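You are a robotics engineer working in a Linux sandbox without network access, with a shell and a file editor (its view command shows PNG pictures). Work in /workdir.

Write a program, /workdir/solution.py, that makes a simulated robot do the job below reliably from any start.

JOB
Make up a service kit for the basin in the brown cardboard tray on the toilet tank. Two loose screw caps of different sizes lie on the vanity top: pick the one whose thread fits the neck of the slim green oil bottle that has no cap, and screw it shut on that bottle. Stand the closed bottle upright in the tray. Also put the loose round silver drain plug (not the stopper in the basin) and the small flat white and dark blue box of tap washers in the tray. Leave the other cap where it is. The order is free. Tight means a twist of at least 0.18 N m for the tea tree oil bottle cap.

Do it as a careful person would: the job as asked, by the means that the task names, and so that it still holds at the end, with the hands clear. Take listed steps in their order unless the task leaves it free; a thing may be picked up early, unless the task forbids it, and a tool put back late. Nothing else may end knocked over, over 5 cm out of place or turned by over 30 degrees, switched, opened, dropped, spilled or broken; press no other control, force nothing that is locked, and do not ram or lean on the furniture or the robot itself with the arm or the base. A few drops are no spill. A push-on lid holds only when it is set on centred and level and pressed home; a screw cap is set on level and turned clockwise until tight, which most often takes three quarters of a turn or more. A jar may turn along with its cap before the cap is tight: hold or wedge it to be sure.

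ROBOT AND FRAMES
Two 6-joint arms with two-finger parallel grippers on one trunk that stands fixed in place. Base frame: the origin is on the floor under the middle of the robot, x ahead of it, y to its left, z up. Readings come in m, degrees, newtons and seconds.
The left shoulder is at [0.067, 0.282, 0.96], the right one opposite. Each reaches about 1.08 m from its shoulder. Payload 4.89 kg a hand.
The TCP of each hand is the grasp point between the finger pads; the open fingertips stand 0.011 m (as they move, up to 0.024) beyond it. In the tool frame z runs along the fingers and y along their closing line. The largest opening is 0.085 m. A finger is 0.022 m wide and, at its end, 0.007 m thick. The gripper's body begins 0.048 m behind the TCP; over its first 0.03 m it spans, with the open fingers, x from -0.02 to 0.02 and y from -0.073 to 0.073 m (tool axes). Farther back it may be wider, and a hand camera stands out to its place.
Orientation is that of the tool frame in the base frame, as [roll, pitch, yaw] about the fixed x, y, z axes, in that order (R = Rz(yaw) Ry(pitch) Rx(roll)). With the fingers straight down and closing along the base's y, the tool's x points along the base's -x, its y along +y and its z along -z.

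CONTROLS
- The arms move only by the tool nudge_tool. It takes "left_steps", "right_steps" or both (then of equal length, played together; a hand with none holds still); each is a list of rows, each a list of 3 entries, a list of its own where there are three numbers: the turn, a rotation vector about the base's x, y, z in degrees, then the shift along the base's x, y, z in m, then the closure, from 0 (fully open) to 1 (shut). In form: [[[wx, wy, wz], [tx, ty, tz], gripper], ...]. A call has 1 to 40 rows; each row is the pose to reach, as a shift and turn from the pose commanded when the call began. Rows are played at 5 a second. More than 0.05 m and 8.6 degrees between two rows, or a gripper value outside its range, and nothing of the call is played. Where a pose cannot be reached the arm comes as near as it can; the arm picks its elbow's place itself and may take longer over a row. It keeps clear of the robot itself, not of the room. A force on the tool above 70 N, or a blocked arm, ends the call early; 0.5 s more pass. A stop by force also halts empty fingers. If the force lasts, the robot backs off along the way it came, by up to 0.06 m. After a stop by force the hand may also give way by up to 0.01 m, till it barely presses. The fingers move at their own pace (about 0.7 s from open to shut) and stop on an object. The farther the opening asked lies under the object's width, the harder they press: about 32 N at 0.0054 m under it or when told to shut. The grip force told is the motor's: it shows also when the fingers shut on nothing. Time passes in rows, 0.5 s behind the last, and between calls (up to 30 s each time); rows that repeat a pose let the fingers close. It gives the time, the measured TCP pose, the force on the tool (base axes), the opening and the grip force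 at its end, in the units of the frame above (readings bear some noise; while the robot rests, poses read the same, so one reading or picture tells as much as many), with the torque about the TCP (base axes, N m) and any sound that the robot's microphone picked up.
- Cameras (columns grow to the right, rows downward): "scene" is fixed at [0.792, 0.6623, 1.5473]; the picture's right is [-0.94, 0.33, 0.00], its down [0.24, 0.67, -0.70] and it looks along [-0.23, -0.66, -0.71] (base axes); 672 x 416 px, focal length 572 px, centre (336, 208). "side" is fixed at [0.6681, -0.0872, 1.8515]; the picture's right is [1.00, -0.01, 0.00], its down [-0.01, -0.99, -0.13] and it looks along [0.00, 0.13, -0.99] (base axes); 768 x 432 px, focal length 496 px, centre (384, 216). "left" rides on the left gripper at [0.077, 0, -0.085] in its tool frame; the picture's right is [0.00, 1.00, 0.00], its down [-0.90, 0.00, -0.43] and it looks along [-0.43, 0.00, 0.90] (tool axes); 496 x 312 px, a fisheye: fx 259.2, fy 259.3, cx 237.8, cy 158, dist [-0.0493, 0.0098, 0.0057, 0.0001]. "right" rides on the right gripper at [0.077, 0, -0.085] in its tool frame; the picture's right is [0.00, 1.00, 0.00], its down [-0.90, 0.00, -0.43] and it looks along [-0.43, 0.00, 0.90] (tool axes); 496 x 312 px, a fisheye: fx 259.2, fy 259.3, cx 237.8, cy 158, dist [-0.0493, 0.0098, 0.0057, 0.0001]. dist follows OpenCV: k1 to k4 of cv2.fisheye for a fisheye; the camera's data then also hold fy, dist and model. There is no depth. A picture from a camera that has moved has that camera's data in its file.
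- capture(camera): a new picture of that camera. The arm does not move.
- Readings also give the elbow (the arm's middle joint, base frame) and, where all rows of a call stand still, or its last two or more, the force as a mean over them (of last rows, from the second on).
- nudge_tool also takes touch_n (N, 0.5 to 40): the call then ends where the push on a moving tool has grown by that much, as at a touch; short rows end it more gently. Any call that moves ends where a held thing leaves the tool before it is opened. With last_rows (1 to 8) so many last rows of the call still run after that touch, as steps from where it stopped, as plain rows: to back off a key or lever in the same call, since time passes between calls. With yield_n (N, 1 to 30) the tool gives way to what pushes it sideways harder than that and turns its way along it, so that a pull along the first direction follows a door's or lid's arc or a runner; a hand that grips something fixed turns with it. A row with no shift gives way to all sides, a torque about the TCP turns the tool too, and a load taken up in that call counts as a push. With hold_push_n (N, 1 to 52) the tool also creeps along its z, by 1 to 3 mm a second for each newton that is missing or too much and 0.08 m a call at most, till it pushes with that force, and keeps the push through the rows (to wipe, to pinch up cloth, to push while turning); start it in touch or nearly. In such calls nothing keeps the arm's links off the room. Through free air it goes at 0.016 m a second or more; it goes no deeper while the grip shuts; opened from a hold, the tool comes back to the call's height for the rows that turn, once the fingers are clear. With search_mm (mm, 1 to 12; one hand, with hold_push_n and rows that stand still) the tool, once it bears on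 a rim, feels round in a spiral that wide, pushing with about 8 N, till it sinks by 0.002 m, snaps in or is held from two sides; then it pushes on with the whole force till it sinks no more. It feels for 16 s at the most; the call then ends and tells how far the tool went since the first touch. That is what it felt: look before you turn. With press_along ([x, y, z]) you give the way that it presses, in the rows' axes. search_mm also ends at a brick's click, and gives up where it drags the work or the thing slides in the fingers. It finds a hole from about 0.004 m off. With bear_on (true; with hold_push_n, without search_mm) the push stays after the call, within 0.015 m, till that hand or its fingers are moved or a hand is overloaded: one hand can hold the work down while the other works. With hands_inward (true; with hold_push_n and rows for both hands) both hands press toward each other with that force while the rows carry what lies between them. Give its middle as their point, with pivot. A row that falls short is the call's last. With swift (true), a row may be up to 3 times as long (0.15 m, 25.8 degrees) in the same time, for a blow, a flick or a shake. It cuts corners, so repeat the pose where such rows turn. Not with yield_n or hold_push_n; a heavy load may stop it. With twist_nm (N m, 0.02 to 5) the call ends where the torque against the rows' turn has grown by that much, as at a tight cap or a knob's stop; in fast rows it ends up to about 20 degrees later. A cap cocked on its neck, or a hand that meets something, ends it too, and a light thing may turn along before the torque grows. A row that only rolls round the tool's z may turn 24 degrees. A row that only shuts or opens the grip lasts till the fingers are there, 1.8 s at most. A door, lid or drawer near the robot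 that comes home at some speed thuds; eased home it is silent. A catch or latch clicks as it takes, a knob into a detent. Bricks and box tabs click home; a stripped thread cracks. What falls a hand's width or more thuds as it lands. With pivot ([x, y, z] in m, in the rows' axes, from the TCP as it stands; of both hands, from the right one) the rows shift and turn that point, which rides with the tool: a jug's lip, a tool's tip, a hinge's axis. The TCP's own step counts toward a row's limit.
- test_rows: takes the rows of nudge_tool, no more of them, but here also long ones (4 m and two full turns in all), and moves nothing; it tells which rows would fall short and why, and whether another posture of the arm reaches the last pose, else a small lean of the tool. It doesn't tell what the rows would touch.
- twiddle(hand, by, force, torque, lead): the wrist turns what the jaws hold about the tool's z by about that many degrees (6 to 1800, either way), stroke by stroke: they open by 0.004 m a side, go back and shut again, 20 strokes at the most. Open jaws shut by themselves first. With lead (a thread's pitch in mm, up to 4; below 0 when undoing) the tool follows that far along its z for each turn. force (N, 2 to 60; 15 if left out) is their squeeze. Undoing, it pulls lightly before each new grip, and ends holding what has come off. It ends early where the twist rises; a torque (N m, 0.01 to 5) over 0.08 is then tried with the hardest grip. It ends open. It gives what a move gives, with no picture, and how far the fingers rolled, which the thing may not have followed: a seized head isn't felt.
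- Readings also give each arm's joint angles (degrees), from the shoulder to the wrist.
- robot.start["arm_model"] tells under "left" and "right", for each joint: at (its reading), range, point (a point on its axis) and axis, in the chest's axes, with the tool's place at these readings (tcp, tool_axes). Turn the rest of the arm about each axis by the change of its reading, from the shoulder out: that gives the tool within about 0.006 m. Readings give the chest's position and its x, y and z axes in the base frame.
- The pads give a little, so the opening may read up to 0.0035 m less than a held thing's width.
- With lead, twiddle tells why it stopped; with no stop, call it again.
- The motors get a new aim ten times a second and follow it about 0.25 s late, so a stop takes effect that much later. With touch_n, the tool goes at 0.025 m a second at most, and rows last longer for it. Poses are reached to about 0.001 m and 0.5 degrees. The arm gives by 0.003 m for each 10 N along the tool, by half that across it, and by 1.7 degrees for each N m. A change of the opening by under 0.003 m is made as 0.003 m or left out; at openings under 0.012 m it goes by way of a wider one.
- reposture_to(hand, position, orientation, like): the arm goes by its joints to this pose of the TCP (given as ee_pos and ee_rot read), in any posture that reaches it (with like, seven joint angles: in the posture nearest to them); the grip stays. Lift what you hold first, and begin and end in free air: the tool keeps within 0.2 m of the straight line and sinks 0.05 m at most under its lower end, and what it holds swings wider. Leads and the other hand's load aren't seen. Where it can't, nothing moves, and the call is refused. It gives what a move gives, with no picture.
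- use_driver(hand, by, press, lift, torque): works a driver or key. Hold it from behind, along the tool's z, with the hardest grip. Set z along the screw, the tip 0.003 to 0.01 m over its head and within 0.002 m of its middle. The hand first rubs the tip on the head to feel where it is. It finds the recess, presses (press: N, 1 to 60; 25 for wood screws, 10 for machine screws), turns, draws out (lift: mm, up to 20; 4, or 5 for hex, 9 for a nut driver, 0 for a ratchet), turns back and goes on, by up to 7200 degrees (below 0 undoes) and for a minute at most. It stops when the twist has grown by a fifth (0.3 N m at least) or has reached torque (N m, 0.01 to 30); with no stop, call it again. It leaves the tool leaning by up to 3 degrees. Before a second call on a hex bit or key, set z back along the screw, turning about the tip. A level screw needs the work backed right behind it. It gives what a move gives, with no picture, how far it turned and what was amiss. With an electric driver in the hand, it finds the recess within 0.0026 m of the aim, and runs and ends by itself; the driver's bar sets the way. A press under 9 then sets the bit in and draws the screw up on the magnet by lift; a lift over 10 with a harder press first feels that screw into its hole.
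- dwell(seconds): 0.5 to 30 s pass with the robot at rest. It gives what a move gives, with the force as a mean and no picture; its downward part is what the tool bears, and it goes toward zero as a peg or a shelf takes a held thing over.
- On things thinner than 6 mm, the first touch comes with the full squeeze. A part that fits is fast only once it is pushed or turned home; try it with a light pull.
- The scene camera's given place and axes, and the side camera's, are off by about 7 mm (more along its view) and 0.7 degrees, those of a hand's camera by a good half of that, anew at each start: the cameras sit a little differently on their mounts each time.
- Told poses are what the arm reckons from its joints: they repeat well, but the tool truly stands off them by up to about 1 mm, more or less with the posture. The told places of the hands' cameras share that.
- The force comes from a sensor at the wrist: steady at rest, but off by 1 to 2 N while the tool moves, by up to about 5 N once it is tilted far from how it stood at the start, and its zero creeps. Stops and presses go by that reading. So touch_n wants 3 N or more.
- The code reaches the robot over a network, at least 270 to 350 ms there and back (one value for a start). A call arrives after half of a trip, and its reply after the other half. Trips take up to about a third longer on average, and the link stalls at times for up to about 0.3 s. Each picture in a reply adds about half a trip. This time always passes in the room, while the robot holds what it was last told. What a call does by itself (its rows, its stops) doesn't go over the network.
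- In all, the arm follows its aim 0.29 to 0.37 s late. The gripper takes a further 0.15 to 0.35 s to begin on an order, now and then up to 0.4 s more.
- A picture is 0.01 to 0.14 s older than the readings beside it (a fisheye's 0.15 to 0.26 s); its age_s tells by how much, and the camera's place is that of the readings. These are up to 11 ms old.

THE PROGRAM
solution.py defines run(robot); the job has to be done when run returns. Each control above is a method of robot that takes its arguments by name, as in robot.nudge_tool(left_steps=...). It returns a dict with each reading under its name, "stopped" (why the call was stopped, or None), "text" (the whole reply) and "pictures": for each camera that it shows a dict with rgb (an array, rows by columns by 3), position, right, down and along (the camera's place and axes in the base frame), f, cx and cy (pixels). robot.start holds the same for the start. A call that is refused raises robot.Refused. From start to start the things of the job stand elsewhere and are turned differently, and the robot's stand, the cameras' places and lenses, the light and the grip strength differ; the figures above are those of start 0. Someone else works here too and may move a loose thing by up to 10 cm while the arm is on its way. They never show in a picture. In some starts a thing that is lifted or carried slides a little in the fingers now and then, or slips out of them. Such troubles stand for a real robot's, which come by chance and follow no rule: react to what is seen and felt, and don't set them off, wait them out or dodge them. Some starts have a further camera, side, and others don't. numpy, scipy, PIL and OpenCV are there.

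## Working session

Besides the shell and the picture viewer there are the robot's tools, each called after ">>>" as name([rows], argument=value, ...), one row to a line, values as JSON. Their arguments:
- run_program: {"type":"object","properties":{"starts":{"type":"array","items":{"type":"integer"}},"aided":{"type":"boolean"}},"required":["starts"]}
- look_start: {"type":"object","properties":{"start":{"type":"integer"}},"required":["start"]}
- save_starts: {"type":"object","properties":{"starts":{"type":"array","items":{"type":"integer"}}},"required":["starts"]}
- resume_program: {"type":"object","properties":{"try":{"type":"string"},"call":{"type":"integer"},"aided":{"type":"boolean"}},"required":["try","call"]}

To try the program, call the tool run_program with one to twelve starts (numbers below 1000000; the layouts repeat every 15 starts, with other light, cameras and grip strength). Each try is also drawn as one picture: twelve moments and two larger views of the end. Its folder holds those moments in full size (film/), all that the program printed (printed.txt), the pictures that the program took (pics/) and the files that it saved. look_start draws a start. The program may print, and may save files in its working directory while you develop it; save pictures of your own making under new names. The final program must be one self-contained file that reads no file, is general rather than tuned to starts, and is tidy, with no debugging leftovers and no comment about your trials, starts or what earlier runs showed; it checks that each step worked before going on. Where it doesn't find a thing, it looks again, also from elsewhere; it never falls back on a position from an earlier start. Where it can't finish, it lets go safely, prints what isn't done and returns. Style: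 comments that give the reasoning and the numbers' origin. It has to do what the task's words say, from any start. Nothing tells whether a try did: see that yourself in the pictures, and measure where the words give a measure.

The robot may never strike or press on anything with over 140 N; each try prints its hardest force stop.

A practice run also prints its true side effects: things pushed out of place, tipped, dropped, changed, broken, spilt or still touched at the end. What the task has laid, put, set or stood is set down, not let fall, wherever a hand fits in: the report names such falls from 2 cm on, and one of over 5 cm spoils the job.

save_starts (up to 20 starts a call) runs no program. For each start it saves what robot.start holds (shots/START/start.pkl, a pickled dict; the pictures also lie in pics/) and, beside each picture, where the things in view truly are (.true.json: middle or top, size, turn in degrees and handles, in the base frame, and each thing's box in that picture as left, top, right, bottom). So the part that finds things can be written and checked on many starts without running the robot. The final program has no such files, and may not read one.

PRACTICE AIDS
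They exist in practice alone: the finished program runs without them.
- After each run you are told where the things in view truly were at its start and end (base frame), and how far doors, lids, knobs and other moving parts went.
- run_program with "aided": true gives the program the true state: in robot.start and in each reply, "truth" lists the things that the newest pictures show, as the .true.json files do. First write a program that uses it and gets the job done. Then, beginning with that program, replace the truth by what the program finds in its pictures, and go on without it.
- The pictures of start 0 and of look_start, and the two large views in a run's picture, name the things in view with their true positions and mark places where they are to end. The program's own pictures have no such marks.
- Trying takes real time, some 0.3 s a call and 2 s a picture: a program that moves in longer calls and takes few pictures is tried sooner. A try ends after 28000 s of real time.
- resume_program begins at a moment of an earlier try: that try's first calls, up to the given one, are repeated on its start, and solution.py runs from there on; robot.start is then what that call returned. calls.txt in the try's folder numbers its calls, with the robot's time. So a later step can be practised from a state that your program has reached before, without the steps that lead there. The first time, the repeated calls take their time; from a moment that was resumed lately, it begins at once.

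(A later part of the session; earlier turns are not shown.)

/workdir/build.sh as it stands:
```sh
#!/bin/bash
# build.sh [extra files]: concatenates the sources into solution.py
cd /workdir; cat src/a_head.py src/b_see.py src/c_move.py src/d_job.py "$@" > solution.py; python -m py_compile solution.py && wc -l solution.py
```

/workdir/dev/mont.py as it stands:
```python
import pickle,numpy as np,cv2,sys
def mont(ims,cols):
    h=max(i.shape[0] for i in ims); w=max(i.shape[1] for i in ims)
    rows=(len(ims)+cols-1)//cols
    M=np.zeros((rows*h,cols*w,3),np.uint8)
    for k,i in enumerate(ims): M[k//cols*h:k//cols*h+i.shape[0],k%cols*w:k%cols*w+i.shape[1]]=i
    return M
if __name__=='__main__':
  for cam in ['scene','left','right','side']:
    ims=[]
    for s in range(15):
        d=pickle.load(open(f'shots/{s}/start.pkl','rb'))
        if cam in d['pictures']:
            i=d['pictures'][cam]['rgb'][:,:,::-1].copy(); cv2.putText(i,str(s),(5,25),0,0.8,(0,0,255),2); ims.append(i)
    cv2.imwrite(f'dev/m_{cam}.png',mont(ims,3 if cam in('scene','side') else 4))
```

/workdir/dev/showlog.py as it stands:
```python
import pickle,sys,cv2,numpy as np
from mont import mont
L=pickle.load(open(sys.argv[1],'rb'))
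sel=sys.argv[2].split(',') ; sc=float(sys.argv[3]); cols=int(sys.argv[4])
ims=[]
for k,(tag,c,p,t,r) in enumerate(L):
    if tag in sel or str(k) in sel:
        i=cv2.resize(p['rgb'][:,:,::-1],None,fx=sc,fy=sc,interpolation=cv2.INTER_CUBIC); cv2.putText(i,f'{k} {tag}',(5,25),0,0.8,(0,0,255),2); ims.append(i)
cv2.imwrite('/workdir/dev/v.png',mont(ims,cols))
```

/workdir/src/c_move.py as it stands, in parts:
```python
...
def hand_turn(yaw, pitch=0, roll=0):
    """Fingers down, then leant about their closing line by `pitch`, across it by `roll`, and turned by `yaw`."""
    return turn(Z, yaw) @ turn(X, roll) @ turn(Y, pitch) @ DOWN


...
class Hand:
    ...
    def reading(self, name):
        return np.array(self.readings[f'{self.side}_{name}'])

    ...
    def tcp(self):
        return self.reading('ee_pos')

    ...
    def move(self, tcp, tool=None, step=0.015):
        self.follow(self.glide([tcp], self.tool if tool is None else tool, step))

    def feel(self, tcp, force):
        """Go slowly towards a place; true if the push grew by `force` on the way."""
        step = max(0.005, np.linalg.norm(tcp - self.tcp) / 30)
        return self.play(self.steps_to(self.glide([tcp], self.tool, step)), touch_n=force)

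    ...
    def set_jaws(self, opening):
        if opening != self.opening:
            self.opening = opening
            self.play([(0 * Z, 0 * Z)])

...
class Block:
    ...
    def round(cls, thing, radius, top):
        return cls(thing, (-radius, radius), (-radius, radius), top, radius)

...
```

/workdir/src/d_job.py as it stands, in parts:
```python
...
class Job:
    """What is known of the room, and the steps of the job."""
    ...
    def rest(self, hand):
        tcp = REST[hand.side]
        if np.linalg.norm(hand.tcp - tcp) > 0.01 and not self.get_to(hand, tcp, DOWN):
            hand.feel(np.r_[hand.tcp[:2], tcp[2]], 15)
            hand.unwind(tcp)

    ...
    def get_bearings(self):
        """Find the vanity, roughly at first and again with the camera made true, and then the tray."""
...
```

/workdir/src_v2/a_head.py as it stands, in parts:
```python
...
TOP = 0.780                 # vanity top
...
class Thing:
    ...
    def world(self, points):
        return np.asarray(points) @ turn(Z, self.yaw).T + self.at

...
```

```bash
cd /workdir && cat src/b_see.py; cat dev/t_plan.py; cat dev/tail.py; cat dev/ed.py; cat dev/o.sh
```

```text
# ------------------------------------------------------------------------------------------------
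# Seeing
# ------------------------------------------------------------------------------------------------

class View:
    """One picture of a fisheye hand camera, with its geometry and its colour channels."""

    def __init__(self, picture, tcp, tool, opening, mount):
        self.tcp, self.tool, self.opening = tcp, tool, opening
        self.eye = np.array(picture['position']) + tool @ mount
        self.axes = np.array([picture['right'], picture['down'], picture['along']])
        self.focal = np.array([picture['f'], picture['fy']])
        self.centre = np.array([picture['cx'], picture['cy']]) - 0.5      # arrays index a pixel's middle
        self.lens = [*picture['dist'][::-1], 1.0]

        # The palest quarter of any view here is white enamel: scale it to 200 to undo cast and exposure.
        rgb = picture['rgb'].astype(np.float32)
        pale = rgb.min(2)
        red, green, blue = np.moveaxis(rgb * 200 / rgb[pale >= np.percentile(pale, 75)].mean(0), 2, 0)
        self.channels = {'dark': -red, 'white': blue, 'green': green - np.maximum(red, blue),
                         'brown': red - blue, 'navy': blue - red}
        # The bottle's glossy label loses its colour at the edges, but stays darker than the top.
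        self.channels['deep green'] = self.channels['green'] - 0.2 * red

        self.hidden = np.zeros(pale.shape, bool)
        self.hide_fingers(tcp, tool, opening)

    def hide_fingers(self, tcp, tool, opening):
        fingers = np.zeros(self.hidden.shape, np.uint8)
        for part in finger_parts(opening):
            seen = self.pixels(tcp + part @ tool.T)
            cv2.fillConvexPoly(fingers, cv2.convexHull(seen.round().astype(np.int32)), 1)
        self.hidden |= ndimage.binary_dilation(fingers, np.ones((3, 3)))

    def channel(self, name):
        """The channel, with NaN where fingers are in the way."""
        return np.where(self.hidden, np.nan, self.channels[name])

    def pixels(self, points):
        q = (points - self.eye) @ self.axes.T
        off_axis = np.maximum(np.hypot(q[..., 0], q[..., 1]), 1e-9)
        angle = np.arctan2(off_axis, q[..., 2])
        radius = angle * np.polyval(self.lens, angle ** 2)
        return self.centre + self.focal * q[..., :2] * (radius / off_axis)[..., None]

    def values(self, name, points):
        return sample(self.channel(name), self.pixels(points))

    def silhouette(self, body):
        """The outline of a convex body as index pairs, clockwise in the picture."""
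        q = (body - self.eye) @ self.axes.T
        flat = 1000 * q[:, :2] / np.maximum(q[:, 2:], 0.01)
        hull = cv2.convexHull(flat.astype(np.float32), returnPoints=False)[:, 0]
        return np.stack([hull, np.roll(hull, -1)], 1)


def sample(image, pixels):
    return ndimage.map_coordinates(image, [pixels[..., 1], pixels[..., 0]], order=1, cval=np.nan)


def lathe(*profile):
    """Vertices of a body of revolution about z, from (height, radius) pairs."""
    angles = np.linspace(0, 2 * np.pi, 32, endpoint=False)
    return np.array([(r * np.cos(a), r * np.sin(a), z) for z, r in profile for a in angles])


def ring(z, radius):
    points = lathe((z, radius))
    return np.concatenate([points, points[:1]])


def rectangle(x0, x1, y0, y1, z):
    return np.array([(x0, y0, z), (x1, y0, z), (x1, y1, z), (x0, y1, z), (x0, y0, z)], float)


def laid(body, length, radius):
    """The body on its side, with its upper end towards +x."""
    return (body - length / 2 * Z) @ turn(Y, 90).T + radius * Z


@dataclass
class Pattern:
    """How a kind of thing shows: edges across which `channel` rises towards the inside."""
    channel: str
    levels: tuple                               # heights at which the outline is looked for from above
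    bodies: list = field(default_factory=list)  # convex parts, which show by their silhouettes
    lines: list = field(default_factory=list)   # polylines, inside on the left seen from above
    yaws: tuple = (0,)                          # the turns to search
    signed: bool = True                         # chrome and white on white may show either way
    contrast: float = 8.0                       # least step of an edge, with white at 200
    quality: float = 0.6                        # least share of the visible outline that has to be found
    visible: float = 0.5                        # least share of the outline that has to be in view

    def __post_init__(self):
        self.vertices = np.concatenate(self.bodies + self.lines)

    def edges(self, vertices, outline):
        """Index pairs into the vertices, inside on the right as seen."""
        pairs, first = [], 0
        for body in self.bodies:
            pairs.append(first + outline(vertices[first:first + len(body)]))
            first += len(body)
        for line in self.lines:
            pairs.append(first + np.arange(len(line) - 1)[:, None] + [1, 0])
            first += len(line)
        return np.concatenate(pairs)

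    def from_above(self):
        """Points of the outline every 4 mm, and the direction in which the inside lies at each."""
        def outline(body):
            hull = cv2.convexHull((1000 * body[:, :2]).astype(np.float32), clockwise=True, returnPoints=False)[:, 0]
            return np.stack([hull, np.roll(hull, -1)], 1)
        start, end = self.vertices[self.edges(self.vertices, outline).T]
        which, share = spread_along(np.linalg.norm(end - start, axis=1), 0.004)
        way = (end - start)[which]
        return start[which] + share * way, np.arctan2(way[:, 1], way[:, 0]) - np.pi / 2


def spread_along(lengths, spacing):
    """Even stations over a chain of edges: on which edge each lies, and how far along it."""
    ends = np.cumsum(lengths)
    stations = np.arange(spacing / 2, ends[-1], spacing)
    which = np.searchsorted(ends, stations)
    return which, (1 - (ends[which] - stations) / lengths[which])[:, None]


BODY = lathe((0, 0.012), (0.005, BOTTLE_RADIUS), (0.105, BOTTLE_RADIUS), (0.116, 0.0126), (0.128, 0.0096))
NECK = lathe((0.129, 0.0068), (BOTTLE_LENGTH, 0.0068))
CAP = lathe((0, CAP_RADIUS), (0.0185, CAP_RADIUS), (CAP_HEIGHT, 0.0086))
CAP_ON = CAP + (CLOSED_LENGTH - CAP_HEIGHT) * Z
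ALL_ROUND = tuple(range(-180, 180, 5))
PATTERNS = {
    # The vanity's frame has its origin at the front right corner; the basket's foot ends the white top.
    'vanity': Pattern('white', (0,), yaws=tuple(range(-10, 11)), contrast=20,
                      lines=[np.array([(0, 0.30, 0), (0, 0, 0), (0.42, 0, 0)]),
                             np.array([(BASKET_FOOT, 0.01, 0), (BASKET_FOOT, 0.15, 0)])]),
    'tray': Pattern('brown', (TRAY_RIM - TRAY_FLOOR,), yaws=tuple(range(-45, 46, 3)), quality=0.5, visible=0.3,
                    bodies=[np.concatenate([rectangle(-TRAY_HALF[0], TRAY_HALF[0], -TRAY_HALF[1], TRAY_HALF[1], z)[:4]
                                            for z in (-0.003, TRAY_RIM - TRAY_FLOOR)])]),
    # The plug's rim, and the crease where its dome begins.
    'plug': Pattern('dark', (0.006,), lines=[ring(0.005, PLUG_RADIUS), ring(0.0085, 0.027)], signed=False,
                    contrast=6, quality=0.5),
    # The dark blue stripe along one side of the lid, and the thin line along the other.
    'box': Pattern('dark', (BOX_HEIGHT,), yaws=ALL_ROUND, contrast=12, quality=0.5,
                   lines=[rectangle(-BOX_HALF[0], -0.020, -BOX_HALF[1], BOX_HALF[1], BOX_HEIGHT),
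                          np.array([(0.031, BOX_HALF[1], BOX_HEIGHT), (0.031, -BOX_HALF[1], BOX_HEIGHT)])]),
    # The mouthwash cap is 0.035 wide: far too wide for the 0.0136 neck, which the green one just covers.
    'wide cap': Pattern('white', (CAP_HEIGHT,), lines=[ring(CAP_HEIGHT, 0.016)], contrast=4),
    'cap': Pattern('dark', (CAP_RADIUS,), bodies=[CAP], contrast=15, quality=0.7),
    'upturned cap': Pattern('dark', (CAP_RADIUS,), bodies=[CAP_HEIGHT * Z - CAP], contrast=15, quality=0.7),
    'lying cap': Pattern('dark', (CAP_RADIUS,), bodies=[laid(CAP, CAP_HEIGHT, CAP_RADIUS)], contrast=15,
                         quality=0.7, yaws=tuple(range(-90, 90, 15))),
    'lying bottle': Pattern('deep green', (BOTTLE_RADIUS,), yaws=ALL_ROUND, contrast=5, quality=0.45,
                            bodies=[laid(part, BOTTLE_LENGTH, BOTTLE_RADIUS) for part in (BODY, NECK)]),
    'lying closed bottle': Pattern('deep green', (BOTTLE_RADIUS,), yaws=ALL_ROUND, contrast=5, quality=0.45,
                                   bodies=[laid(part, BOTTLE_LENGTH, BOTTLE_RADIUS) for part in (BODY, CAP_ON)]),
    'bottle': Pattern('deep green', (0.01, 0.06, 0.11), bodies=[BODY, NECK], contrast=5, quality=0.45),
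    'closed bottle': Pattern('deep green', (0.01, 0.06, 0.11), bodies=[BODY, CAP_ON], contrast=5, quality=0.45),
}


def fit_edges(view, image, pattern, place, spread, reaches=(6, 4, 2, 2)):
    """Pull a pattern onto the edges in the image.

    `place` turns a vector of corrections into the pattern's vertices; `spread` is how large each
    correction is likely to be. Each round looks `reach` pixels to both sides of the outline.
    Returns the corrections, the share of the visible outline that lies on an edge, and the share
    of the outline that is visible.
    """
    spread = np.array(spread, float)
    x = np.zeros(len(spread))
    for reach in reaches:
        vertices = place(x)
        pairs = pattern.edges(vertices, view.silhouette)
        start, end = view.pixels(vertices)[pairs.T]
        lengths = np.linalg.norm(end - start, axis=1) + 1e-9
        which, share = spread_along(lengths, min(max(1.5, lengths.sum() / 300), lengths.sum()))

        def stations(x, share=share):
            a, b = place(x)[pairs[which].T]
            return view.pixels(a + share * (b - a))

        here = stations(x)
        along = unit(stations(x, share + 0.01) - here + 1e-12)
        inward = along[:, ::-1] * [-1, 1]
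        offsets = np.arange(-reach, reach + 0.1, 0.25)
        across = here[:, None] + offsets[:, None] * inward[:, None]
        rise = sum(side * sample(image, across + (0.75 * side * inward + k * along)[:, None])
                   for side in (1, -1) for k in (-1, 0, 1)) / 3
        visible = np.isfinite(rise[:, np.abs(offsets) <= 1]).all(1)
        rise = np.nan_to_num(rise if pattern.signed else np.abs(rise))
        strongest = np.argmax(rise * (1 - 0.3 * (offsets / reach) ** 2), 1)
        peak = rise[np.arange(len(here)), strongest]
        crest = np.maximum(rise - 0.6 * peak[:, None], 0) * (np.abs(offsets - offsets[strongest, None]) < 1.1)
        miss = (crest * offsets).sum(1) / (crest.sum(1) + 1e-9)
        edge = here + miss[:, None] * inward
        slant = np.nan_to_num(sample(image, edge + 0.75 * along) - sample(image, edge - 0.75 * along))
        found = visible & (peak > np.maximum(pattern.contrast, 1.5 * np.abs(slant)))

        slopes = np.stack([((stations(x + 0.01 * d) - here) * inward).sum(1) / 0.01 for d in np.diag(spread)], 1)
        step = np.zeros(len(x))
        for power in (1, 1, 2, 2, 2):           # stray edges are weighted down harder each time
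            weighted = slopes.T * found / (1 + ((miss - slopes @ step) / (0.3 * reach)) ** 2) ** power
            step = np.linalg.solve(weighted @ slopes + np.eye(len(x)), weighted @ miss - x / spread)
        x = x + step * spread
    on_edge = found & (np.abs(miss - slopes @ step) < 1.2)
    return x, on_edge.sum() / max(visible.sum(), 1), visible.mean()


def refine(view, thing, reaches=(6, 4, 2, 2)):
    """The thing where its outline fits best on its support, with the fit's two shares."""
    pattern = PATTERNS[thing.kind]
    x, quality, visible = fit_edges(view, view.channel(pattern.channel), pattern,
                                    lambda x: thing.moved(*x).world(pattern.vertices), [0.005, 0.005, 4], reaches)
    return thing.moved(*x), quality, visible


def candidates(view, kind, around, radius):
    """The places near `around` where the edges of a top-down map run most like the pattern's, best first."""
    pattern, cell = PATTERNS[kind], 0.002
    points, inside = pattern.from_above()
    margin = 2 + int(np.linalg.norm(points[:, :2], axis=1).max() / cell)
    half = int(radius / cell)
    steps = cell * np.arange(-half - margin, half + margin + 1)
    grid = np.stack(np.meshgrid(steps, steps, pattern.levels, indexing='ij'), -1) + around
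    dx, dy = (ndimage.gaussian_filter(np.nan_to_num(d), (1, 1, 0))
              for d in np.gradient(view.values(pattern.channel, grid), axis=(0, 1)))
    # An edge counts by its direction, and by its strength only up to a limit, so that print cannot outvote
    # an outline. Doubling the angles makes dark-to-light and light-to-dark the same.
    fold = 1 if pattern.signed else 2
    strength = np.hypot(dx, dy)
    edges = strength / (strength + pattern.contrast) * np.exp(1j * fold * np.arctan2(dy, dx))
    edges = edges.mean(2).astype(np.complex64)
    size = 2 * half + 1
    best, best_yaw = np.full((size, size), -1.0), np.zeros((size, size))
    for yaw in pattern.yaws:
        cells = margin + np.round(points @ turn(Z, yaw).T / cell).astype(int)
        phases = np.exp(-1j * fold * (inside + np.radians(yaw))).astype(np.complex64)
        score = sum(edges[i:i + size, j:j + size] * phase for (i, j, _), phase in zip(cells, phases)).real / len(cells)
        best_yaw[score > best] = yaw
        best = np.maximum(best, score)
    peaks = np.argwhere((best == ndimage.maximum_filter(best, 7)) & (best > 0.08))
    return [(Thing(kind, around + [(i - half) * cell, (j - half) * cell, 0], best_yaw[i, j]), best[i, j])
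            for i, j in sorted(peaks, key=lambda p: -best[tuple(p)])]


def patch(view, thing, name, x0, x1, y0, y1, z):
    """The visible values of a channel on a rectangle that lies on the thing."""
    grid = np.stack(np.meshgrid(np.linspace(x0, x1, 9), np.linspace(y0, y1, 25), [z]), -1).reshape(-1, 3)
    values = view.values(name, thing.world(grid))
    return values[np.isfinite(values)] if np.isfinite(values).any() else np.zeros(1)


def looks_right(view, thing):
    """What lies inside the outline tells the thing from look-alikes."""
    if thing.kind == 'box':
        # Across the lid: the blue stripe, a blank strip, then black lettering on the same white.
        stripe, blank, letters = (-patch(view, thing, 'dark', x0, x1, -0.033, 0.033, BOX_HEIGHT)
                                  for x0, x1 in [(-0.030, -0.022), (-0.014, -0.008), (0.004, 0.014)])
        white = np.percentile(blank, 20)
        return (np.median(patch(view, thing, 'navy', -0.030, -0.022, -0.04, 0.04, BOX_HEIGHT)) > 10
                and np.median(stripe) < 0.6 * white and np.percentile(letters, 15) < 0.85 * white
                and np.percentile(letters, 90) > 0.65 * white)
    if thing.kind == 'plug':
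        # Chrome has no colour of its own, and the knob mirrors both light and dark.
        colour = [np.median(np.abs(patch(view, thing, name, -0.02, 0.02, -0.02, 0.02, 0.01)))
                  for name in ('brown', 'green')]
        return max(colour) < 30 and np.ptp(patch(view, thing, 'dark', -0.008, 0.008, -0.008, 0.008, 0.02)) > 40
    if thing.kind == 'wide cap':
        top = patch(view, thing, 'white', -0.009, 0.009, -0.009, 0.009, CAP_HEIGHT)
        return top.min() > 150 and top.std() < 8
    if thing.name == 'cap':
        # Dark green, but for a highlight and the hole.
        foot, axes = thing.frame()
        wall = foot + lathe(*[(z, 0.0088) for z in (0.002, 0.010, 0.018)]) @ axes.T
        green, dark = (np.nanpercentile(view.values(name, wall), 75) for name in ('green', 'dark'))
        return green > 3 and dark > -70
    if thing.name.endswith('bottle'):
        # Green all along its axis, but for the white lettering.
        foot, axes = thing.frame()
        green = view.values('green', foot + np.linspace(0.005, 0.135, 27)[:, None] * axes[:, 2])
        return np.sum(green > 3) > 4 * np.sum(green <= 3)
    return True


def spot(view, kinds, around, radius, allowed=lambda thing: True, expected=None):
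    """The best sighting of any of the kinds within `radius` of the point on a support, or None."""
    guesses = [(expected, 0.3)] if expected else []
    for kind in kinds:
        guesses += [c for c in candidates(view, kind, around, radius) if allowed(c[0])][:6]
    best, best_score = None, 0.0
    for guess, likeness in guesses:
        pattern = PATTERNS[guess.kind]
        # Unsigned edges can catch on their neighbours, so those fits also start from a little aside.
        nudges = [(0, 0)] if pattern.signed else [(0, 0), (0.005, 0), (-0.005, 0), (0, 0.005), (0, -0.005)]
        thing, quality, visible = max((refine(view, guess.moved(*d)) for d in nudges), key=lambda fit: fit[1])
        score = quality * (1 + visible) + likeness
        if quality > pattern.quality and visible > pattern.visible and score > best_score and looks_right(view, thing):
            best, best_score = thing, score
    return best


def right_way_round(view, cap, known):
    """The cap's ends have the same outline, but the top shows green (5 and more) and the hole black (1 or less)."""
    foot, axes = cap.frame()
    facing = unit(view.eye - foot) @ axes[:, 2]
    if abs(facing) > 0.6:
        end = foot + lathe(*[(CAP_HEIGHT * (facing > 0), r) for r in (0.001, 0.003, 0.005)]) @ axes.T
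        wrong = (np.nanmedian(view.values('green', end)) < 2.5) == (facing > 0)
    else:
        wrong = known and known.frame()[1][:, 2] @ axes[:, 2] < -0.3
    if wrong and cap.kind == 'lying cap':
        return cap.moved(0, 0, 180)
    return replace(cap, kind='upturned cap' if cap.upright else 'cap') if wrong else cap


def mount_error(view):
    """Where the camera really sits, from how it sees its own finger pads at an opening of 0.04; and the fit's quality.

    The told place is off by several mm, and the cap fits its neck within 1 mm. The pads' outline
    (measured on the gripper) is fixed to the TCP, so this makes the camera true right at the grip.
    """
    pad, near, tip = view.opening / 2 - 0.00015, 0.0098, 0.0197
    left = np.array([(near, pad + 0.0072, tip - 0.007), (near, pad + 0.0072, tip), (near, pad, tip), (-near, pad, tip),
                     (-near, pad, tip - 0.0365), (-near, pad + 0.003, tip - 0.0365)])
    pads = Pattern('dark', (0,), lines=[left, (left * [1, -1, 1])[::-1]], contrast=15)
    fits = []
    for guess in itertools.product((0, -0.005, 0.005), repeat=3):
        x, quality, _ = fit_edges(view, view.channels['dark'], pads,
                                  lambda x: view.tcp + (pads.vertices - guess - x) @ view.tool.T,
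                                  [0.004] * 3, (12, 8, 5, 3, 2, 2))
        fits.append((guess + x, quality))
        if quality > 0.95:
            break
    return max(fits, key=lambda fit: fit[1])
import sys,time,pickle; sys.path.insert(0,'/workdir/dev')
exec(''.join(open('/workdir/src/'+f).read() for f in('a_head.py','b_see.py','c_move.py','d_job.py')))
np.set_printoptions(precision=4,suppress=True,linewidth=170)
class R: start=pickle.load(open('/workdir/shots/0/start.pkl','rb'))
j=Job(R); j.vanity=Thing('vanity',np.array([.405,.1,TOP])); j.tray=Thing('tray',np.array([.875,-.2,TRAY_FLOOR]))
def T(k,x,y,yaw=0): return Thing(k,j.vanity.world((x,y,0)),yaw)
j.things={'bottle':T('lying bottle',.103,.08,180),'cap':T('cap',.075,.05),'wide cap':T('wide cap',.055,.14),'box':T('box',.36,.08),'plug':T('plug',.242,.073)}
if __name__=='__main__':
  for n,h,ps in(('box',j.right,(0,18,-18,28,-28)),('plug',j.right,(0,18,-18)),('bottle',j.left,(10,25,45)),('cap',j.right,[0])):
    t=j.things[n]; t0=time.time(); ob=j.obstacles(h,n)
    for g,_ in itertools.islice(j.roomy(h,[(g,t) for g in grasps(t,h.facing(t.at),ps)],ob),4):
        p,R_=g.on(t); print(n,p,R_[:,2],lean_and_yaw(R_)[1].round(),round(j.room_for(h,g,t,ob),4),g.foot)
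    print(time.time()-t0)


# ---- development logger ----
import pickle, sys, time, traceback, io
NAMES = {'tea tree oil bottle': 'bot', 'tea tree oil bottle cap': 'cap', 'plug': 'plug', 'tap washer box': 'box', 'bulb tray': 'tray', 'mouthwash bottle cap': 'wcap'}
class Spy:
    def __init__(s, r):
        s._r = r; s.start = r.start; s.Refused = r.Refused; s.hist = []; s.log = []; s.T = {}; s.rd = dict(r.start); s.n = 0; s.out = open('out.txt', 'w')
        s.upd(r.start, 'start', {}, '')
    def upd(s, x, n, k, tag):
        cur = {NAMES[t['name']]: t for t in x.get('truth', []) if t['name'] in NAMES}; s.T.update(cur)
        lite = {a: v for a, v in x.items() if a not in ('pictures', 'truth')}
        s.hist.append((n, cur, lite, tag)); s.rd.update(lite); s.rd.pop('pictures', None)
        if n == 'capture':
            c = k['camera']; s.log.append((tag, c, x['pictures'][c], x.get('truth'), dict(s.rd)))
            s.say(f'pic#{len(s.log)-1} {c} {tag}')
        elif n == 'test_rows':
            if 'every row' not in x['text']: s.say('test ' + x['text'][:160])
        elif n == 'nudge_tool':
            h = 'left' if 'left_steps' in k else 'right'; rows = k[h + '_steps']
            s.say(f"{h[0]} {tag} n{len(rows)} {[a for a in k if 'steps' not in a] or ''} p{x[h+'_ee_pos']} r{x[h+'_ee_rot']} w{x[h+'_gripper_width']} F{x[h+'_wrist_force']} Tz{x[h+'_wrist_torque'][2]} j{x[h+'_joint angles'][-1]} {(x['stopped'] or '')[:90]}")
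    def say(s, t): s.out.write(f"[{s.n}] {s.rd.get('time_s')} {t}\n"); s.out.flush()
    def __getattr__(s, n):
        def f(**k):
            st = [fr.name for fr in traceback.extract_stack()[:-1]]
            tag = '/'.join(a for a in st[st.index('_run') + 1 if '_run' in st else 0:] if a not in ('persist', 'play', 'follow', 'look', 'run', 'w', '<listcomp>', '<module>', '_run_module_as_main', '_run_code', 'move', 'close_bottle', 'get_bearings', 'pick', 'deliver'))[-30:]
            s.n += 1; x = getattr(s._r, n)(**k); s.upd(x, n, k, tag); return x
        return f
_run = run
def run(robot):
    spy = Spy(robot); g = globals(); real_print = print
    def p(*a): real_print(f'[{spy.n}]', *a); spy.say('PRINT ' + ' '.join(map(str, a)))
    g['print'] = p
    spot0, seen0, refine0, twist0 = spot, grasp_seen, refine, Job.twist
    key = {'bottle': 'bot', 'closed bottle': 'bot', 'wide cap': 'wcap'}
    def err(t):
        tr = spy.T.get(key.get(t.name, t.name))
        return '' if not tr else f" err{np.round(1000*(t.at-tr.get('centre', tr.get('top')))[:2],1).tolist()}"
    def spot1(view, kinds, *a, **k):
        t = spot0(view, kinds, *a, **k)
        spy.say(f'   spot {kinds[0]}: ' + ('None' if t is None else f'{t.kind} {np.round(t.at,4).tolist()} {t.yaw:.0f} q{np.round(refine0(view,t)[1:],2).tolist()}' + err(t))); return t
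    def refine1(view, thing, *a):
        r = refine0(view, thing, *a)
        if sys._getframe(1).f_code.co_name not in ('<genexpr>', 'spot'): spy.say(f'   refine {thing.kind} d{np.round(1000*(r[0].at-thing.at)[:2],1).tolist()} yaw{r[0].yaw:.1f} q{np.round(r[1:],2).tolist()}' + err(r[0]))
        return r
    def seen1(view, grasp, *a):
        r = seen0(view, grasp, *a); n = r[0]; tr = spy.T.get(key.get(n.name, n.name)); h = SIZES[n.name][2] if n.name != 'closed bottle' else BOTTLE_LENGTH
        e = '' if not tr else f" true mid{np.round(1000*(tr['centre']-view.tcp)@view.tool,1).tolist()} tilt{tr.get('tilt')}"
        spy.say(f"   held {n.name} q{r[1]:.2f} mid{np.round(1000*n.to_tool(h/2*Z),1).tolist()} was{np.round(1000*grasp.to_tool(h/2*Z),1).tolist()} swing{rotation_between(grasp.axes,n.axes)[1]:.1f}" + e); return r
    def twist1(self, *a):
        r = twist0(self, *a); spy.say(f'   twist {r:.3f}'); return r
    mount0 = mount_error
    def mount1(v):
        r = mount0(v); spy.say(f'   mount {np.round(1000*r[0],1).tolist()} q{r[1]:.2f}'); return r
    g.update(mount_error=mount1, spot=spot1, grasp_seen=seen1, refine=refine1); Job.twist = twist1
    t0 = time.process_time()
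    try:
        g.get('experiment', _run)(spy)
    except Exception:
        spy.say(traceback.format_exc()); raise
    finally:
        spy.say(f'cpu {time.process_time()-t0:.0f}')
        pickle.dump(spy.log, open('log.pkl', 'wb')); pickle.dump([h[:3] for h in spy.hist], open('hist.pkl', 'wb'))
def sub(f,a,b):
    s=open(f).read(); assert s.count(a)==1,(f,a,s.count(a)); open(f,'w').write(s.replace(a,b))
def between(f,a,b,new):
    s=open(f).read(); i=s.index(a); j=s.index(b,i); open(f,'w').write(s[:i]+new+s[j:])
A,B,C,D=('/workdir/src/'+n for n in('a_head.py','b_see.py','c_move.py','d_job.py'))
#!/bin/bash
# o.sh run from to [pattern]: compact view of a run's log
awk -v a=$2 -v b=$3 '{n=substr($1,2)+0; if(n>=a&&n<=b) print}' /workdir/runs/$1/out.txt | grep -E "${4:-.}" | sed -E 's/^(\[[0-9]+\]) [0-9.]+ +/\1 /; s/[a-z_]*_code\///; s/[a-z_]*_main\///; s/stopped in row ([0-9]+) \([a-z ]+\): /STOP\1 /; s/the force on the tool changed.*/touch/; s/; the comm.*//; s/, /,/g; s/close_bottle\///' | cut -c1-${W:-170}
```

```bash
cd /workdir && ls runs | tail -20; W=200 dev/o.sh 024_start101 55 130 | head -70; cat runs/024_start101/printed.txt | head -30
```

```text
022_start3
022_start4
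022_start7
022_start8
023_start12
023_start13
023_start4
023_start7
024_start100
024_start101
024_start102
024_start103
024_start104
024_start105
024_start106
024_start107
024_start108
024_start109
024_start110
024_start111
[55] pic#14 right set_down/see_again
[55] spot box: box [0.8765,-0.1728,0.723] 0 q[0.99,1.0] err[0.5,-0.8]
[57] r ottle/stand_bottle/rest/get_to n18  p[0.52,-0.1998,1.0498] r[-179.9,0.0,-179.7] w0.0775 F[-0.3,0.2,0.7] Tz0.0 j10.1 
[58] l tle/stand_bottle/take/set_jaws n1  p[0.4999,0.4702,1.0497] r[-179.6,0.0,-179.9] w0.0465 F[-0.4,0.2,-0.2] Tz-0.01 j-24.2 
[60] l nd_bottle/take/approach/get_to n17  p[0.5602,0.1284,0.8418] r[179.9,-40.2,-179.7] w0.0465 F[0.5,-1.4,-1.4] Tz-0.13 j10.3 
[61] pic#15 left le/stand_bottle/take/see_again
[61] spot lying bottle: lying bottle [0.5661,0.1411,0.78] -174 q[0.83,0.74] err[1.1,0.1]
[63] l nd_bottle/take/approach/get_to n30  p[0.5413,0.1381,0.8547] r[166.7,-20.8,41.6] w0.0465 F[-0.6,0.7,1.3] Tz-0.06 j-121.5 
[64] l nd_bottle/take/approach/get_to n7  p[0.5404,0.139,0.8413] r[179.9,-40.1,5.9] w0.0465 F[-0.6,0.4,2.4] Tz-0.05 j-155.7 
[65] pic#16 left le/stand_bottle/take/see_again
[65] spot lying bottle: lying bottle [0.565,0.1415,0.78] -174 q[0.85,1.0] err[0.0,0.5]
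[66] l hold_bottle/stand_bottle/take n1  p[0.5453,0.1391,0.8351] r[179.9,-40.1,5.9] w0.0465 F[-0.8,0.7,2.5] Tz-0.08 j-155.9 
[67] l _bottle/stand_bottle/take/feel n8 ['touch_n'] p[0.5691,0.1419,0.8069] r[179.9,-40.1,5.9] w0.0465 F[-1.0,0.6,2.8] Tz-0.07 j-157.3 
[68] pic#17 left hold_bottle/stand_bottle/take
[68] refine lying bottle d[0.4,0.1] yaw-174.0 q[0.88,0.71] err[0.4,0.6]
[69] l tle/stand_bottle/take/set_jaws n1  p[0.569,0.1418,0.8069] r[179.9,-40.1,5.9] w0.0276 F[-0.8,0.8,2.8] Tz-0.1 j-157.3 
[70] l hold_bottle/stand_bottle/lift n4  p[0.5689,0.1418,0.8367] r[179.9,-40.0,5.9] w0.0276 F[-0.6,0.7,1.0] Tz-0.12 j-157.3 
[72] l hold_bottle/stand_bottle n30  p[0.5791,0.1666,0.8375] r[-180.0,-40.0,163.1] w0.0 F[0.8,-2.3,-1.1] Tz-0.19 j-2.6 STOP23 the held thing left the tool
[72] PRINT Setback: the bottle slipped out.
[74] l let_go/rest/get_to n16  p[0.4997,0.4702,1.05] r[-179.8,-0.2,-179.9] w0.0 F[0.2,-0.1,-0.4] Tz0.0 j-24.1 
[76] r hold_bottle/find/get_to n13  p[0.5244,0.1078,1.0196] r[-179.7,0.0,-169.9] w0.0853 F[0.0,-0.2,1.0] Tz-0.01 j27.7 
[77] pic#18 right hold_bottle/find
[77] spot lying bottle: lying bottle [0.6333,0.2258,0.78] -38 q[0.9,1.0] err[1.3,-0.2]
[77] spot wide cap: wide cap [0.4614,0.189,0.78] -0 q[0.83,1.0] err[1.4,-1.0]
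[77] spot cap: cap [0.4817,0.0986,0.78] -0 q[1.0,1.0] err[1.7,-1.4]
[79] r ottle/stand_bottle/rest/get_to n13  p[0.5202,-0.2005,1.0505] r[179.3,-0.1,180.0] w0.0853 F[-0.5,0.8,1.0] Tz0.01 j9.9 
[80] r tle/stand_bottle/take/set_jaws n1  p[0.5202,-0.2003,1.0505] r[179.4,-0.1,180.0] w0.0465 F[-0.7,0.8,0.6] Tz0.01 j10.0 
[80] PRINT Setback: there is no room for the right hand.
[80] PRINT Setback: there is no room for the right hand.
[80] PRINT Setback: there is no room for the right hand.
[80] PRINT Setback: there is no room for the right hand.
[80] PRINT Setback: there is no room for the right hand.
[80] PRINT Setback: there is no room for the right hand.
[82] r find/get_to n11  p[0.7631,-0.2522,0.9733] r[-179.9,0.2,-180.0] w0.0853 F[-0.5,0.4,-0.1] Tz0.0 j2.7 
[83] pic#19 right find
[83] spot lying bottle: None
[83] spot box: box [0.8779,-0.1743,0.723] 0 q[0.97,1.0] err[1.9,-2.3]
[83] spot plug: plug [0.8788,-0.3406,0.723] 0 q[0.66,1.0] err[1.8,-1.6]
[83] spot wide cap: None
[83] spot cap: None
[85] r find/get_to n1  p[0.762,-0.2516,0.9722] r[-179.9,0.3,-180.0] w0.0853 F[-0.5,0.3,0.3] Tz0.0 j2.8 
[86] pic#20 right find
[86] spot lying bottle: None
[86] spot box: box [0.8778,-0.1742,0.723] 1 q[0.89,1.0] err[1.8,-2.2]
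[86] spot plug: plug [0.8791,-0.3408,0.723] 0 q[0.63,1.0] err[2.1,-1.8]
[86] spot wide cap: None
[86] spot cap: None
[88] r let_go/rest/get_to n11  p[0.5209,-0.2003,1.0501] r[-179.8,-0.3,180.0] w0.0853 F[-0.5,0.1,0.4] Tz-0.01 j10.3 
[88] PRINT Not done: the cap is not tight on the bottle.
[88] PRINT The plug is in the tray.
[88] PRINT Not done: the closed bottle is not in the tray.
[88] PRINT The box is in the tray.
[88] cpu 12
[72] Setback: the bottle slipped out.
[80] Setback: there is no room for the right hand.
[80] Setback: there is no room for the right hand.
[80] Setback: there is no room for the right hand.
[80] Setback: there is no room for the right hand.
[80] Setback: there is no room for the right hand.
[80] Setback: there is no room for the right hand.
[88] Not done: the cap is not tight on the bottle.
[88] The plug is in the tray.
[88] Not done: the closed bottle is not in the tray.
[88] The box is in the tray.
```

View /workdir/runs/024_start101/film.png

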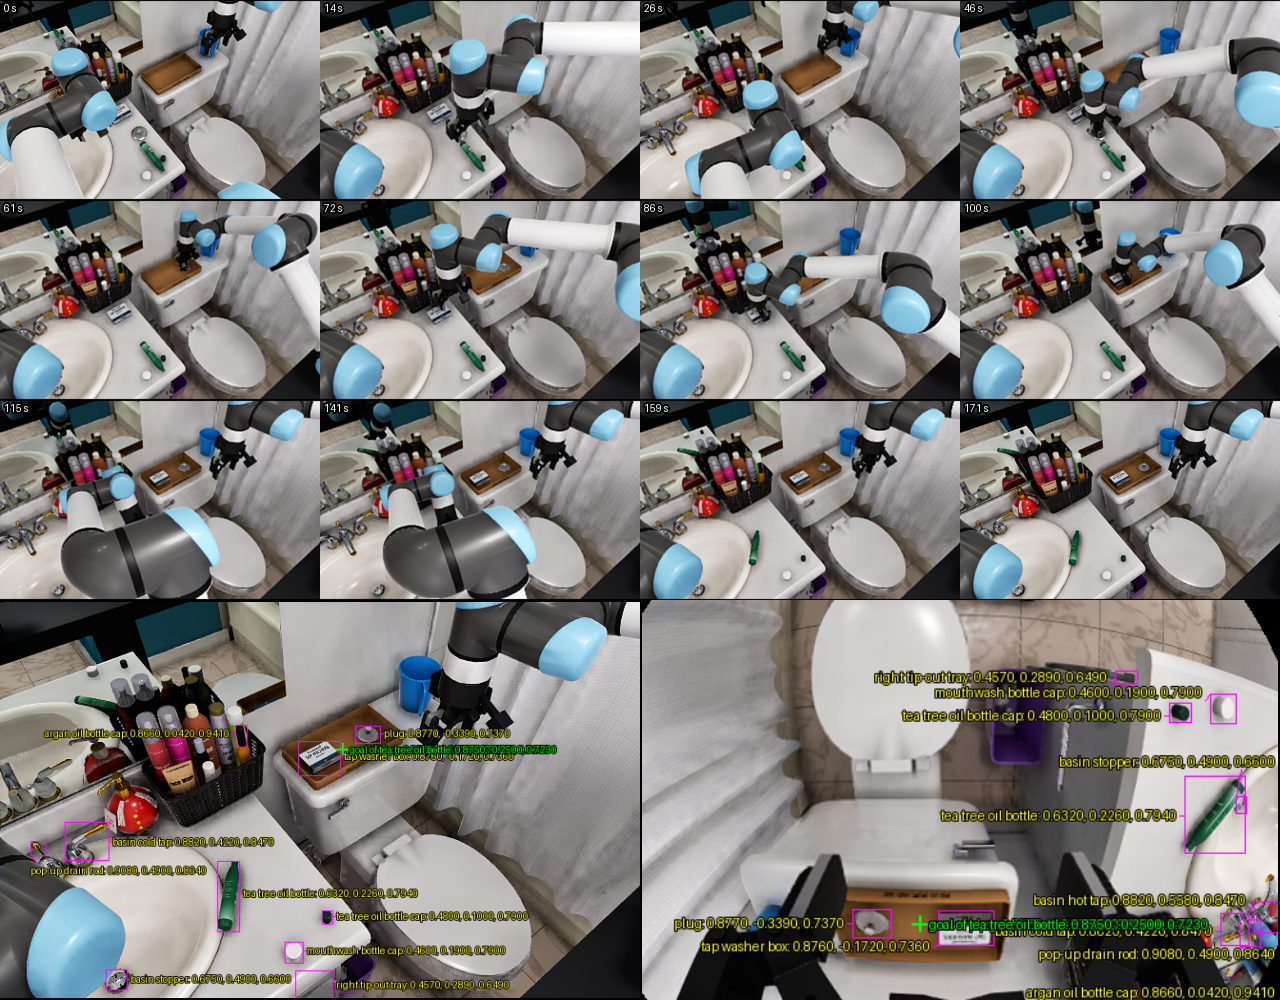

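```bash
cd /workdir/dev && python showlog.py ../runs/024_start101/log.pkl 18 2 1; ls; tail -30 exp*.py | head -80
```

```text
aided1.py
base.py
core.py
data.py
ed.py
exp1.py
exp2.py
exp3.py
hist.py
kin.py
m_left.png
m_right.png
m_scene.png
m_side.png
mont.py
mounts.pkl
mounts2.pkl
multi.py
o.sh
ov.py
showlog.py
t_cal.py
t_cal2.py
t_end.py
t_fing.py
t_hand.py
t_mount.py
t_plan.py
t_plug.py
t_room.py
t_scheme.py
t_see.py
t_shape.py
t_show.py
t_stand.py
t_tmp.py
tail.py
truth.py
v.pngtail: option used in invalid context -- 3
```

View /workdir/dev/v.png

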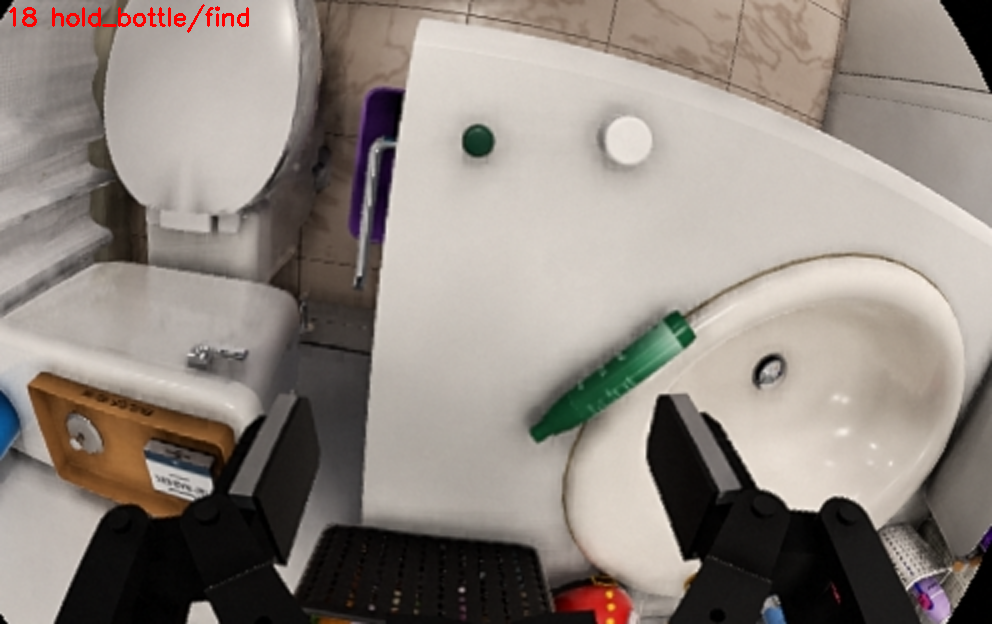

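```bash
cd /workdir && cat > dev/exp4.py <<'E'

def experiment(robot):
    job = Job(robot)
    job.get_bearings()
    job.rest(job.right)
    h = job.left
    print('vanity', job.vanity.at, job.vanity.yaw)
    h.set_jaws(0.0)
    c = np.array([0.305, 0.445])
    for ang, rs in [(-90, (0.29, 0.275, 0.268, 0.262, 0.256, 0.25, 0.24, 0.23, 0.215)), (-135, (0.27, 0.255, 0.248, 0.242, 0.236, 0.23, 0.22, 0.21, 0.195)), (180, (0.245, 0.23, 0.222, 0.216, 0.21, 0.204, 0.195, 0.18))]:
        d = np.array([np.cos(np.radians(ang)), np.sin(np.radians(ang))])
        # closing line along the radius
        tool = hand_turn({-90: 0, -135: -45, 180: 90}[ang])
        out = []
        for r in rs:
            p = job.vanity.world((*(c + r * d), 0))
            if r == rs[0]:
                h.move(np.r_[h.tcp[:2], max(h.tcp[2], 0.90)])
                h.move(np.r_[p[:2], 0.90], tool, 0.03)
            h.move(np.r_[p[:2], TOP + 0.024 + 0.03], tool)
            hit = h.feel(np.r_[p[:2], TOP + 0.024 - 0.012], 3)
            out.append((r, hit, round(1000 * (h.tcp[2] - TOP - 0.024), 1), np.round(h.reading('wrist_force'), 1).tolist()))
            h.move(np.r_[p[:2], TOP + 0.024 + 0.03], tool)
        for o in out: print(ang, o)
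    job.rest(h)
E
./build.sh dev/tail.py dev/exp4.py
```

```text
1522 solution.py
```

>>> run_program(starts=[0], aided=true)

```text
start 0: the program ran to its end; ended at 177 s after 103 calls; force stops 0; side effects: none; picture: runs/025_start0/film.png
truly, at the start (base frame, m): tea tree oil bottle middle [0.508, 0.18, 0.794], turned -90.0 degrees; plug middle [0.647, 0.173, 0.793], turned 110.0 degrees; bulb tray top [0.875, -0.2, 0.723], turned -90.0 degrees; tap washer box middle [0.765, 0.18, 0.792], turned -90.0 degrees; mouthwash bottle cap middle [0.46, 0.24, 0.79], turned -90.0 degrees; tea tree oil bottle cap middle [0.48, 0.15, 0.79], turned -90.0 degrees; nail remover bottle cap middle [0.856, 0.181, 0.906], turned -90.0 degrees; serum bottle cap middle [0.887, 0.178, 0.947], turned -90.0 degrees; face wash tube middle [0.863, 0.242, 0.869], turned -98.0 degrees; body mist can cap middle [0.926, 0.255, 1.011], turned -110.0 degrees; body mist can button middle [0.926, 0.255, 1.011], slid to -0.0 (shut 0.0, open 0.003); body mist can cap middle [0.928, 0.212, 1.006], turned -110.0 degrees; body mist can button middle [0.928, 0.212, 1.009], slid to -0.0 (shut 0.0, open 0.003); nail remover bottle middle [0.856, 0.181, 0.847], turned -90.0 degrees; soap dispenser pump middle [0.919, 0.358, 0.925], slid to -0.0 (shut 0.0, open 0.014); argan oil bottle cap middle [0.866, 0.092, 0.941], turned -90.0 degrees
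truly, at the end (base frame, m): tea tree oil bottle middle [0.508, 0.18, 0.794], turned -90.0 degrees; plug middle [0.647, 0.173, 0.793], turned 110.0 degrees; bulb tray top [0.875, -0.2, 0.723], turned -90.0 degrees; tap washer box middle [0.765, 0.18, 0.792], turned -90.0 degrees; mouthwash bottle cap middle [0.46, 0.24, 0.79], turned -90.0 degrees; tea tree oil bottle cap middle [0.48, 0.15, 0.79], turned -90.0 degrees; right tip-out tray middle [0.457, 0.339, 0.649], turned to -0.0 degrees (shut 0.0, open 42.0); lotion bottle middle [0.543, 0.854, 0.877], turned 125.0 degrees; basin cold tap middle [0.882, 0.472, 0.847], turned to 0.0 degrees (shut 0.0, open 80.0); basin stopper middle [0.675, 0.54, 0.66], slid to 0.0 (shut 0.0, open 0.01)
truly, parts that move: body mist can button slides from 0 (shut) to 3 (open) mm: -0 at the start, -0 to -0 on the way, -0 at the end; soap dispenser pump slides from 0 (shut) to 14 (open) mm: -0 at the start, -0 to -0 on the way, -0 at the end; right tip-out tray turns from 0 (shut) to 42 (open) degrees: -0 at the start, -0 to -0 on the way, -0 at the end; basin cold tap turns from 0 (shut) to 80 (open) degrees: 0 at the start, 0 to 0 on the way, 0 at the end; basin stopper slides from 0 (shut) to 10 (open) mm: 0 at the start, 0 to 0 on the way, 0 at the end; flush lever turns from 0 (shut) to 35 (open) degrees: -0 at the start, -0 to -0 on the way, -0 at the end
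[16] vanity [0.4032583  0.09692827 0.78      ] 0.8392934923496966
[46] -90 (0.29, True, np.float64(0.1), [-0.5, -0.8, 0.3])
[46] -90 (0.275, True, np.float64(7.1), [-0.6, -1.0, 0.8])
[46] -90 (0.268, True, np.float64(13.2), [-0.3, -0.8, 0.2])
[46] -90 (0.262, True, np.float64(13.2), [-0.7, -0.3, 0.1])
[46] -90 (0.256, True, np.float64(13.0), [0.1, -0.3, 0.7])
[46] -90 (0.25, True, np.float64(12.5), [0.0, -0.4, 0.9])
[46] -90 (0.24, True, np.float64(12.1), [-0.2, -1.0, 1.8])
[46] -90 (0.23, True, np.float64(11.9), [-0.6, -1.2, 1.2])
[46] -90 (0.215, True, np.float64(9.4), [-0.7, 0.0, 1.0])
[75] -135 (0.27, True, np.float64(0.2), [0.4, -0.3, 0.4])
[75] -135 (0.255, True, np.float64(0.3), [-0.8, -0.9, 0.8])
[75] -135 (0.248, True, np.float64(0.1), [-0.2, 0.0, 0.5])
[75] -135 (0.242, True, np.float64(7.2), [-0.6, -0.6, -0.8])
[75] -135 (0.236, True, np.float64(13.4), [0.4, -1.0, 0.5])
[75] -135 (0.23, True, np.float64(13.2), [-0.1, -0.8, 0.3])
[75] -135 (0.22, True, np.float64(12.7), [-0.7, 0.0, 1.5])
[75] -135 (0.21, True, np.float64(12.2), [-0.6, -1.2, 0.6])
[75] -135 (0.195, True, np.float64(2.3), [-0.1, -0.5, -1.3])
[101] 180 (0.245, True, np.float64(-0.1), [0.1, -0.6, 1.9])
[101] 180 (0.23, True, np.float64(0.2), [-0.2, -0.8, 0.3])
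[101] 180 (0.222, True, np.float64(2.7), [-0.2, -0.4, -0.3])
[101] 180 (0.216, True, np.float64(10.5), [0.0, -0.2, -0.8])
[101] 180 (0.21, True, np.float64(13.0), [-0.4, -0.3, 0.8])
[101] 180 (0.204, True, np.float64(13.0), [-0.4, -1.2, 0.4])
[101] 180 (0.195, True, np.float64(12.5), [0.0, -1.1, 1.4])
[101] 180 (0.18, True, np.float64(11.1), [0.3, -0.3, 0.1])
```

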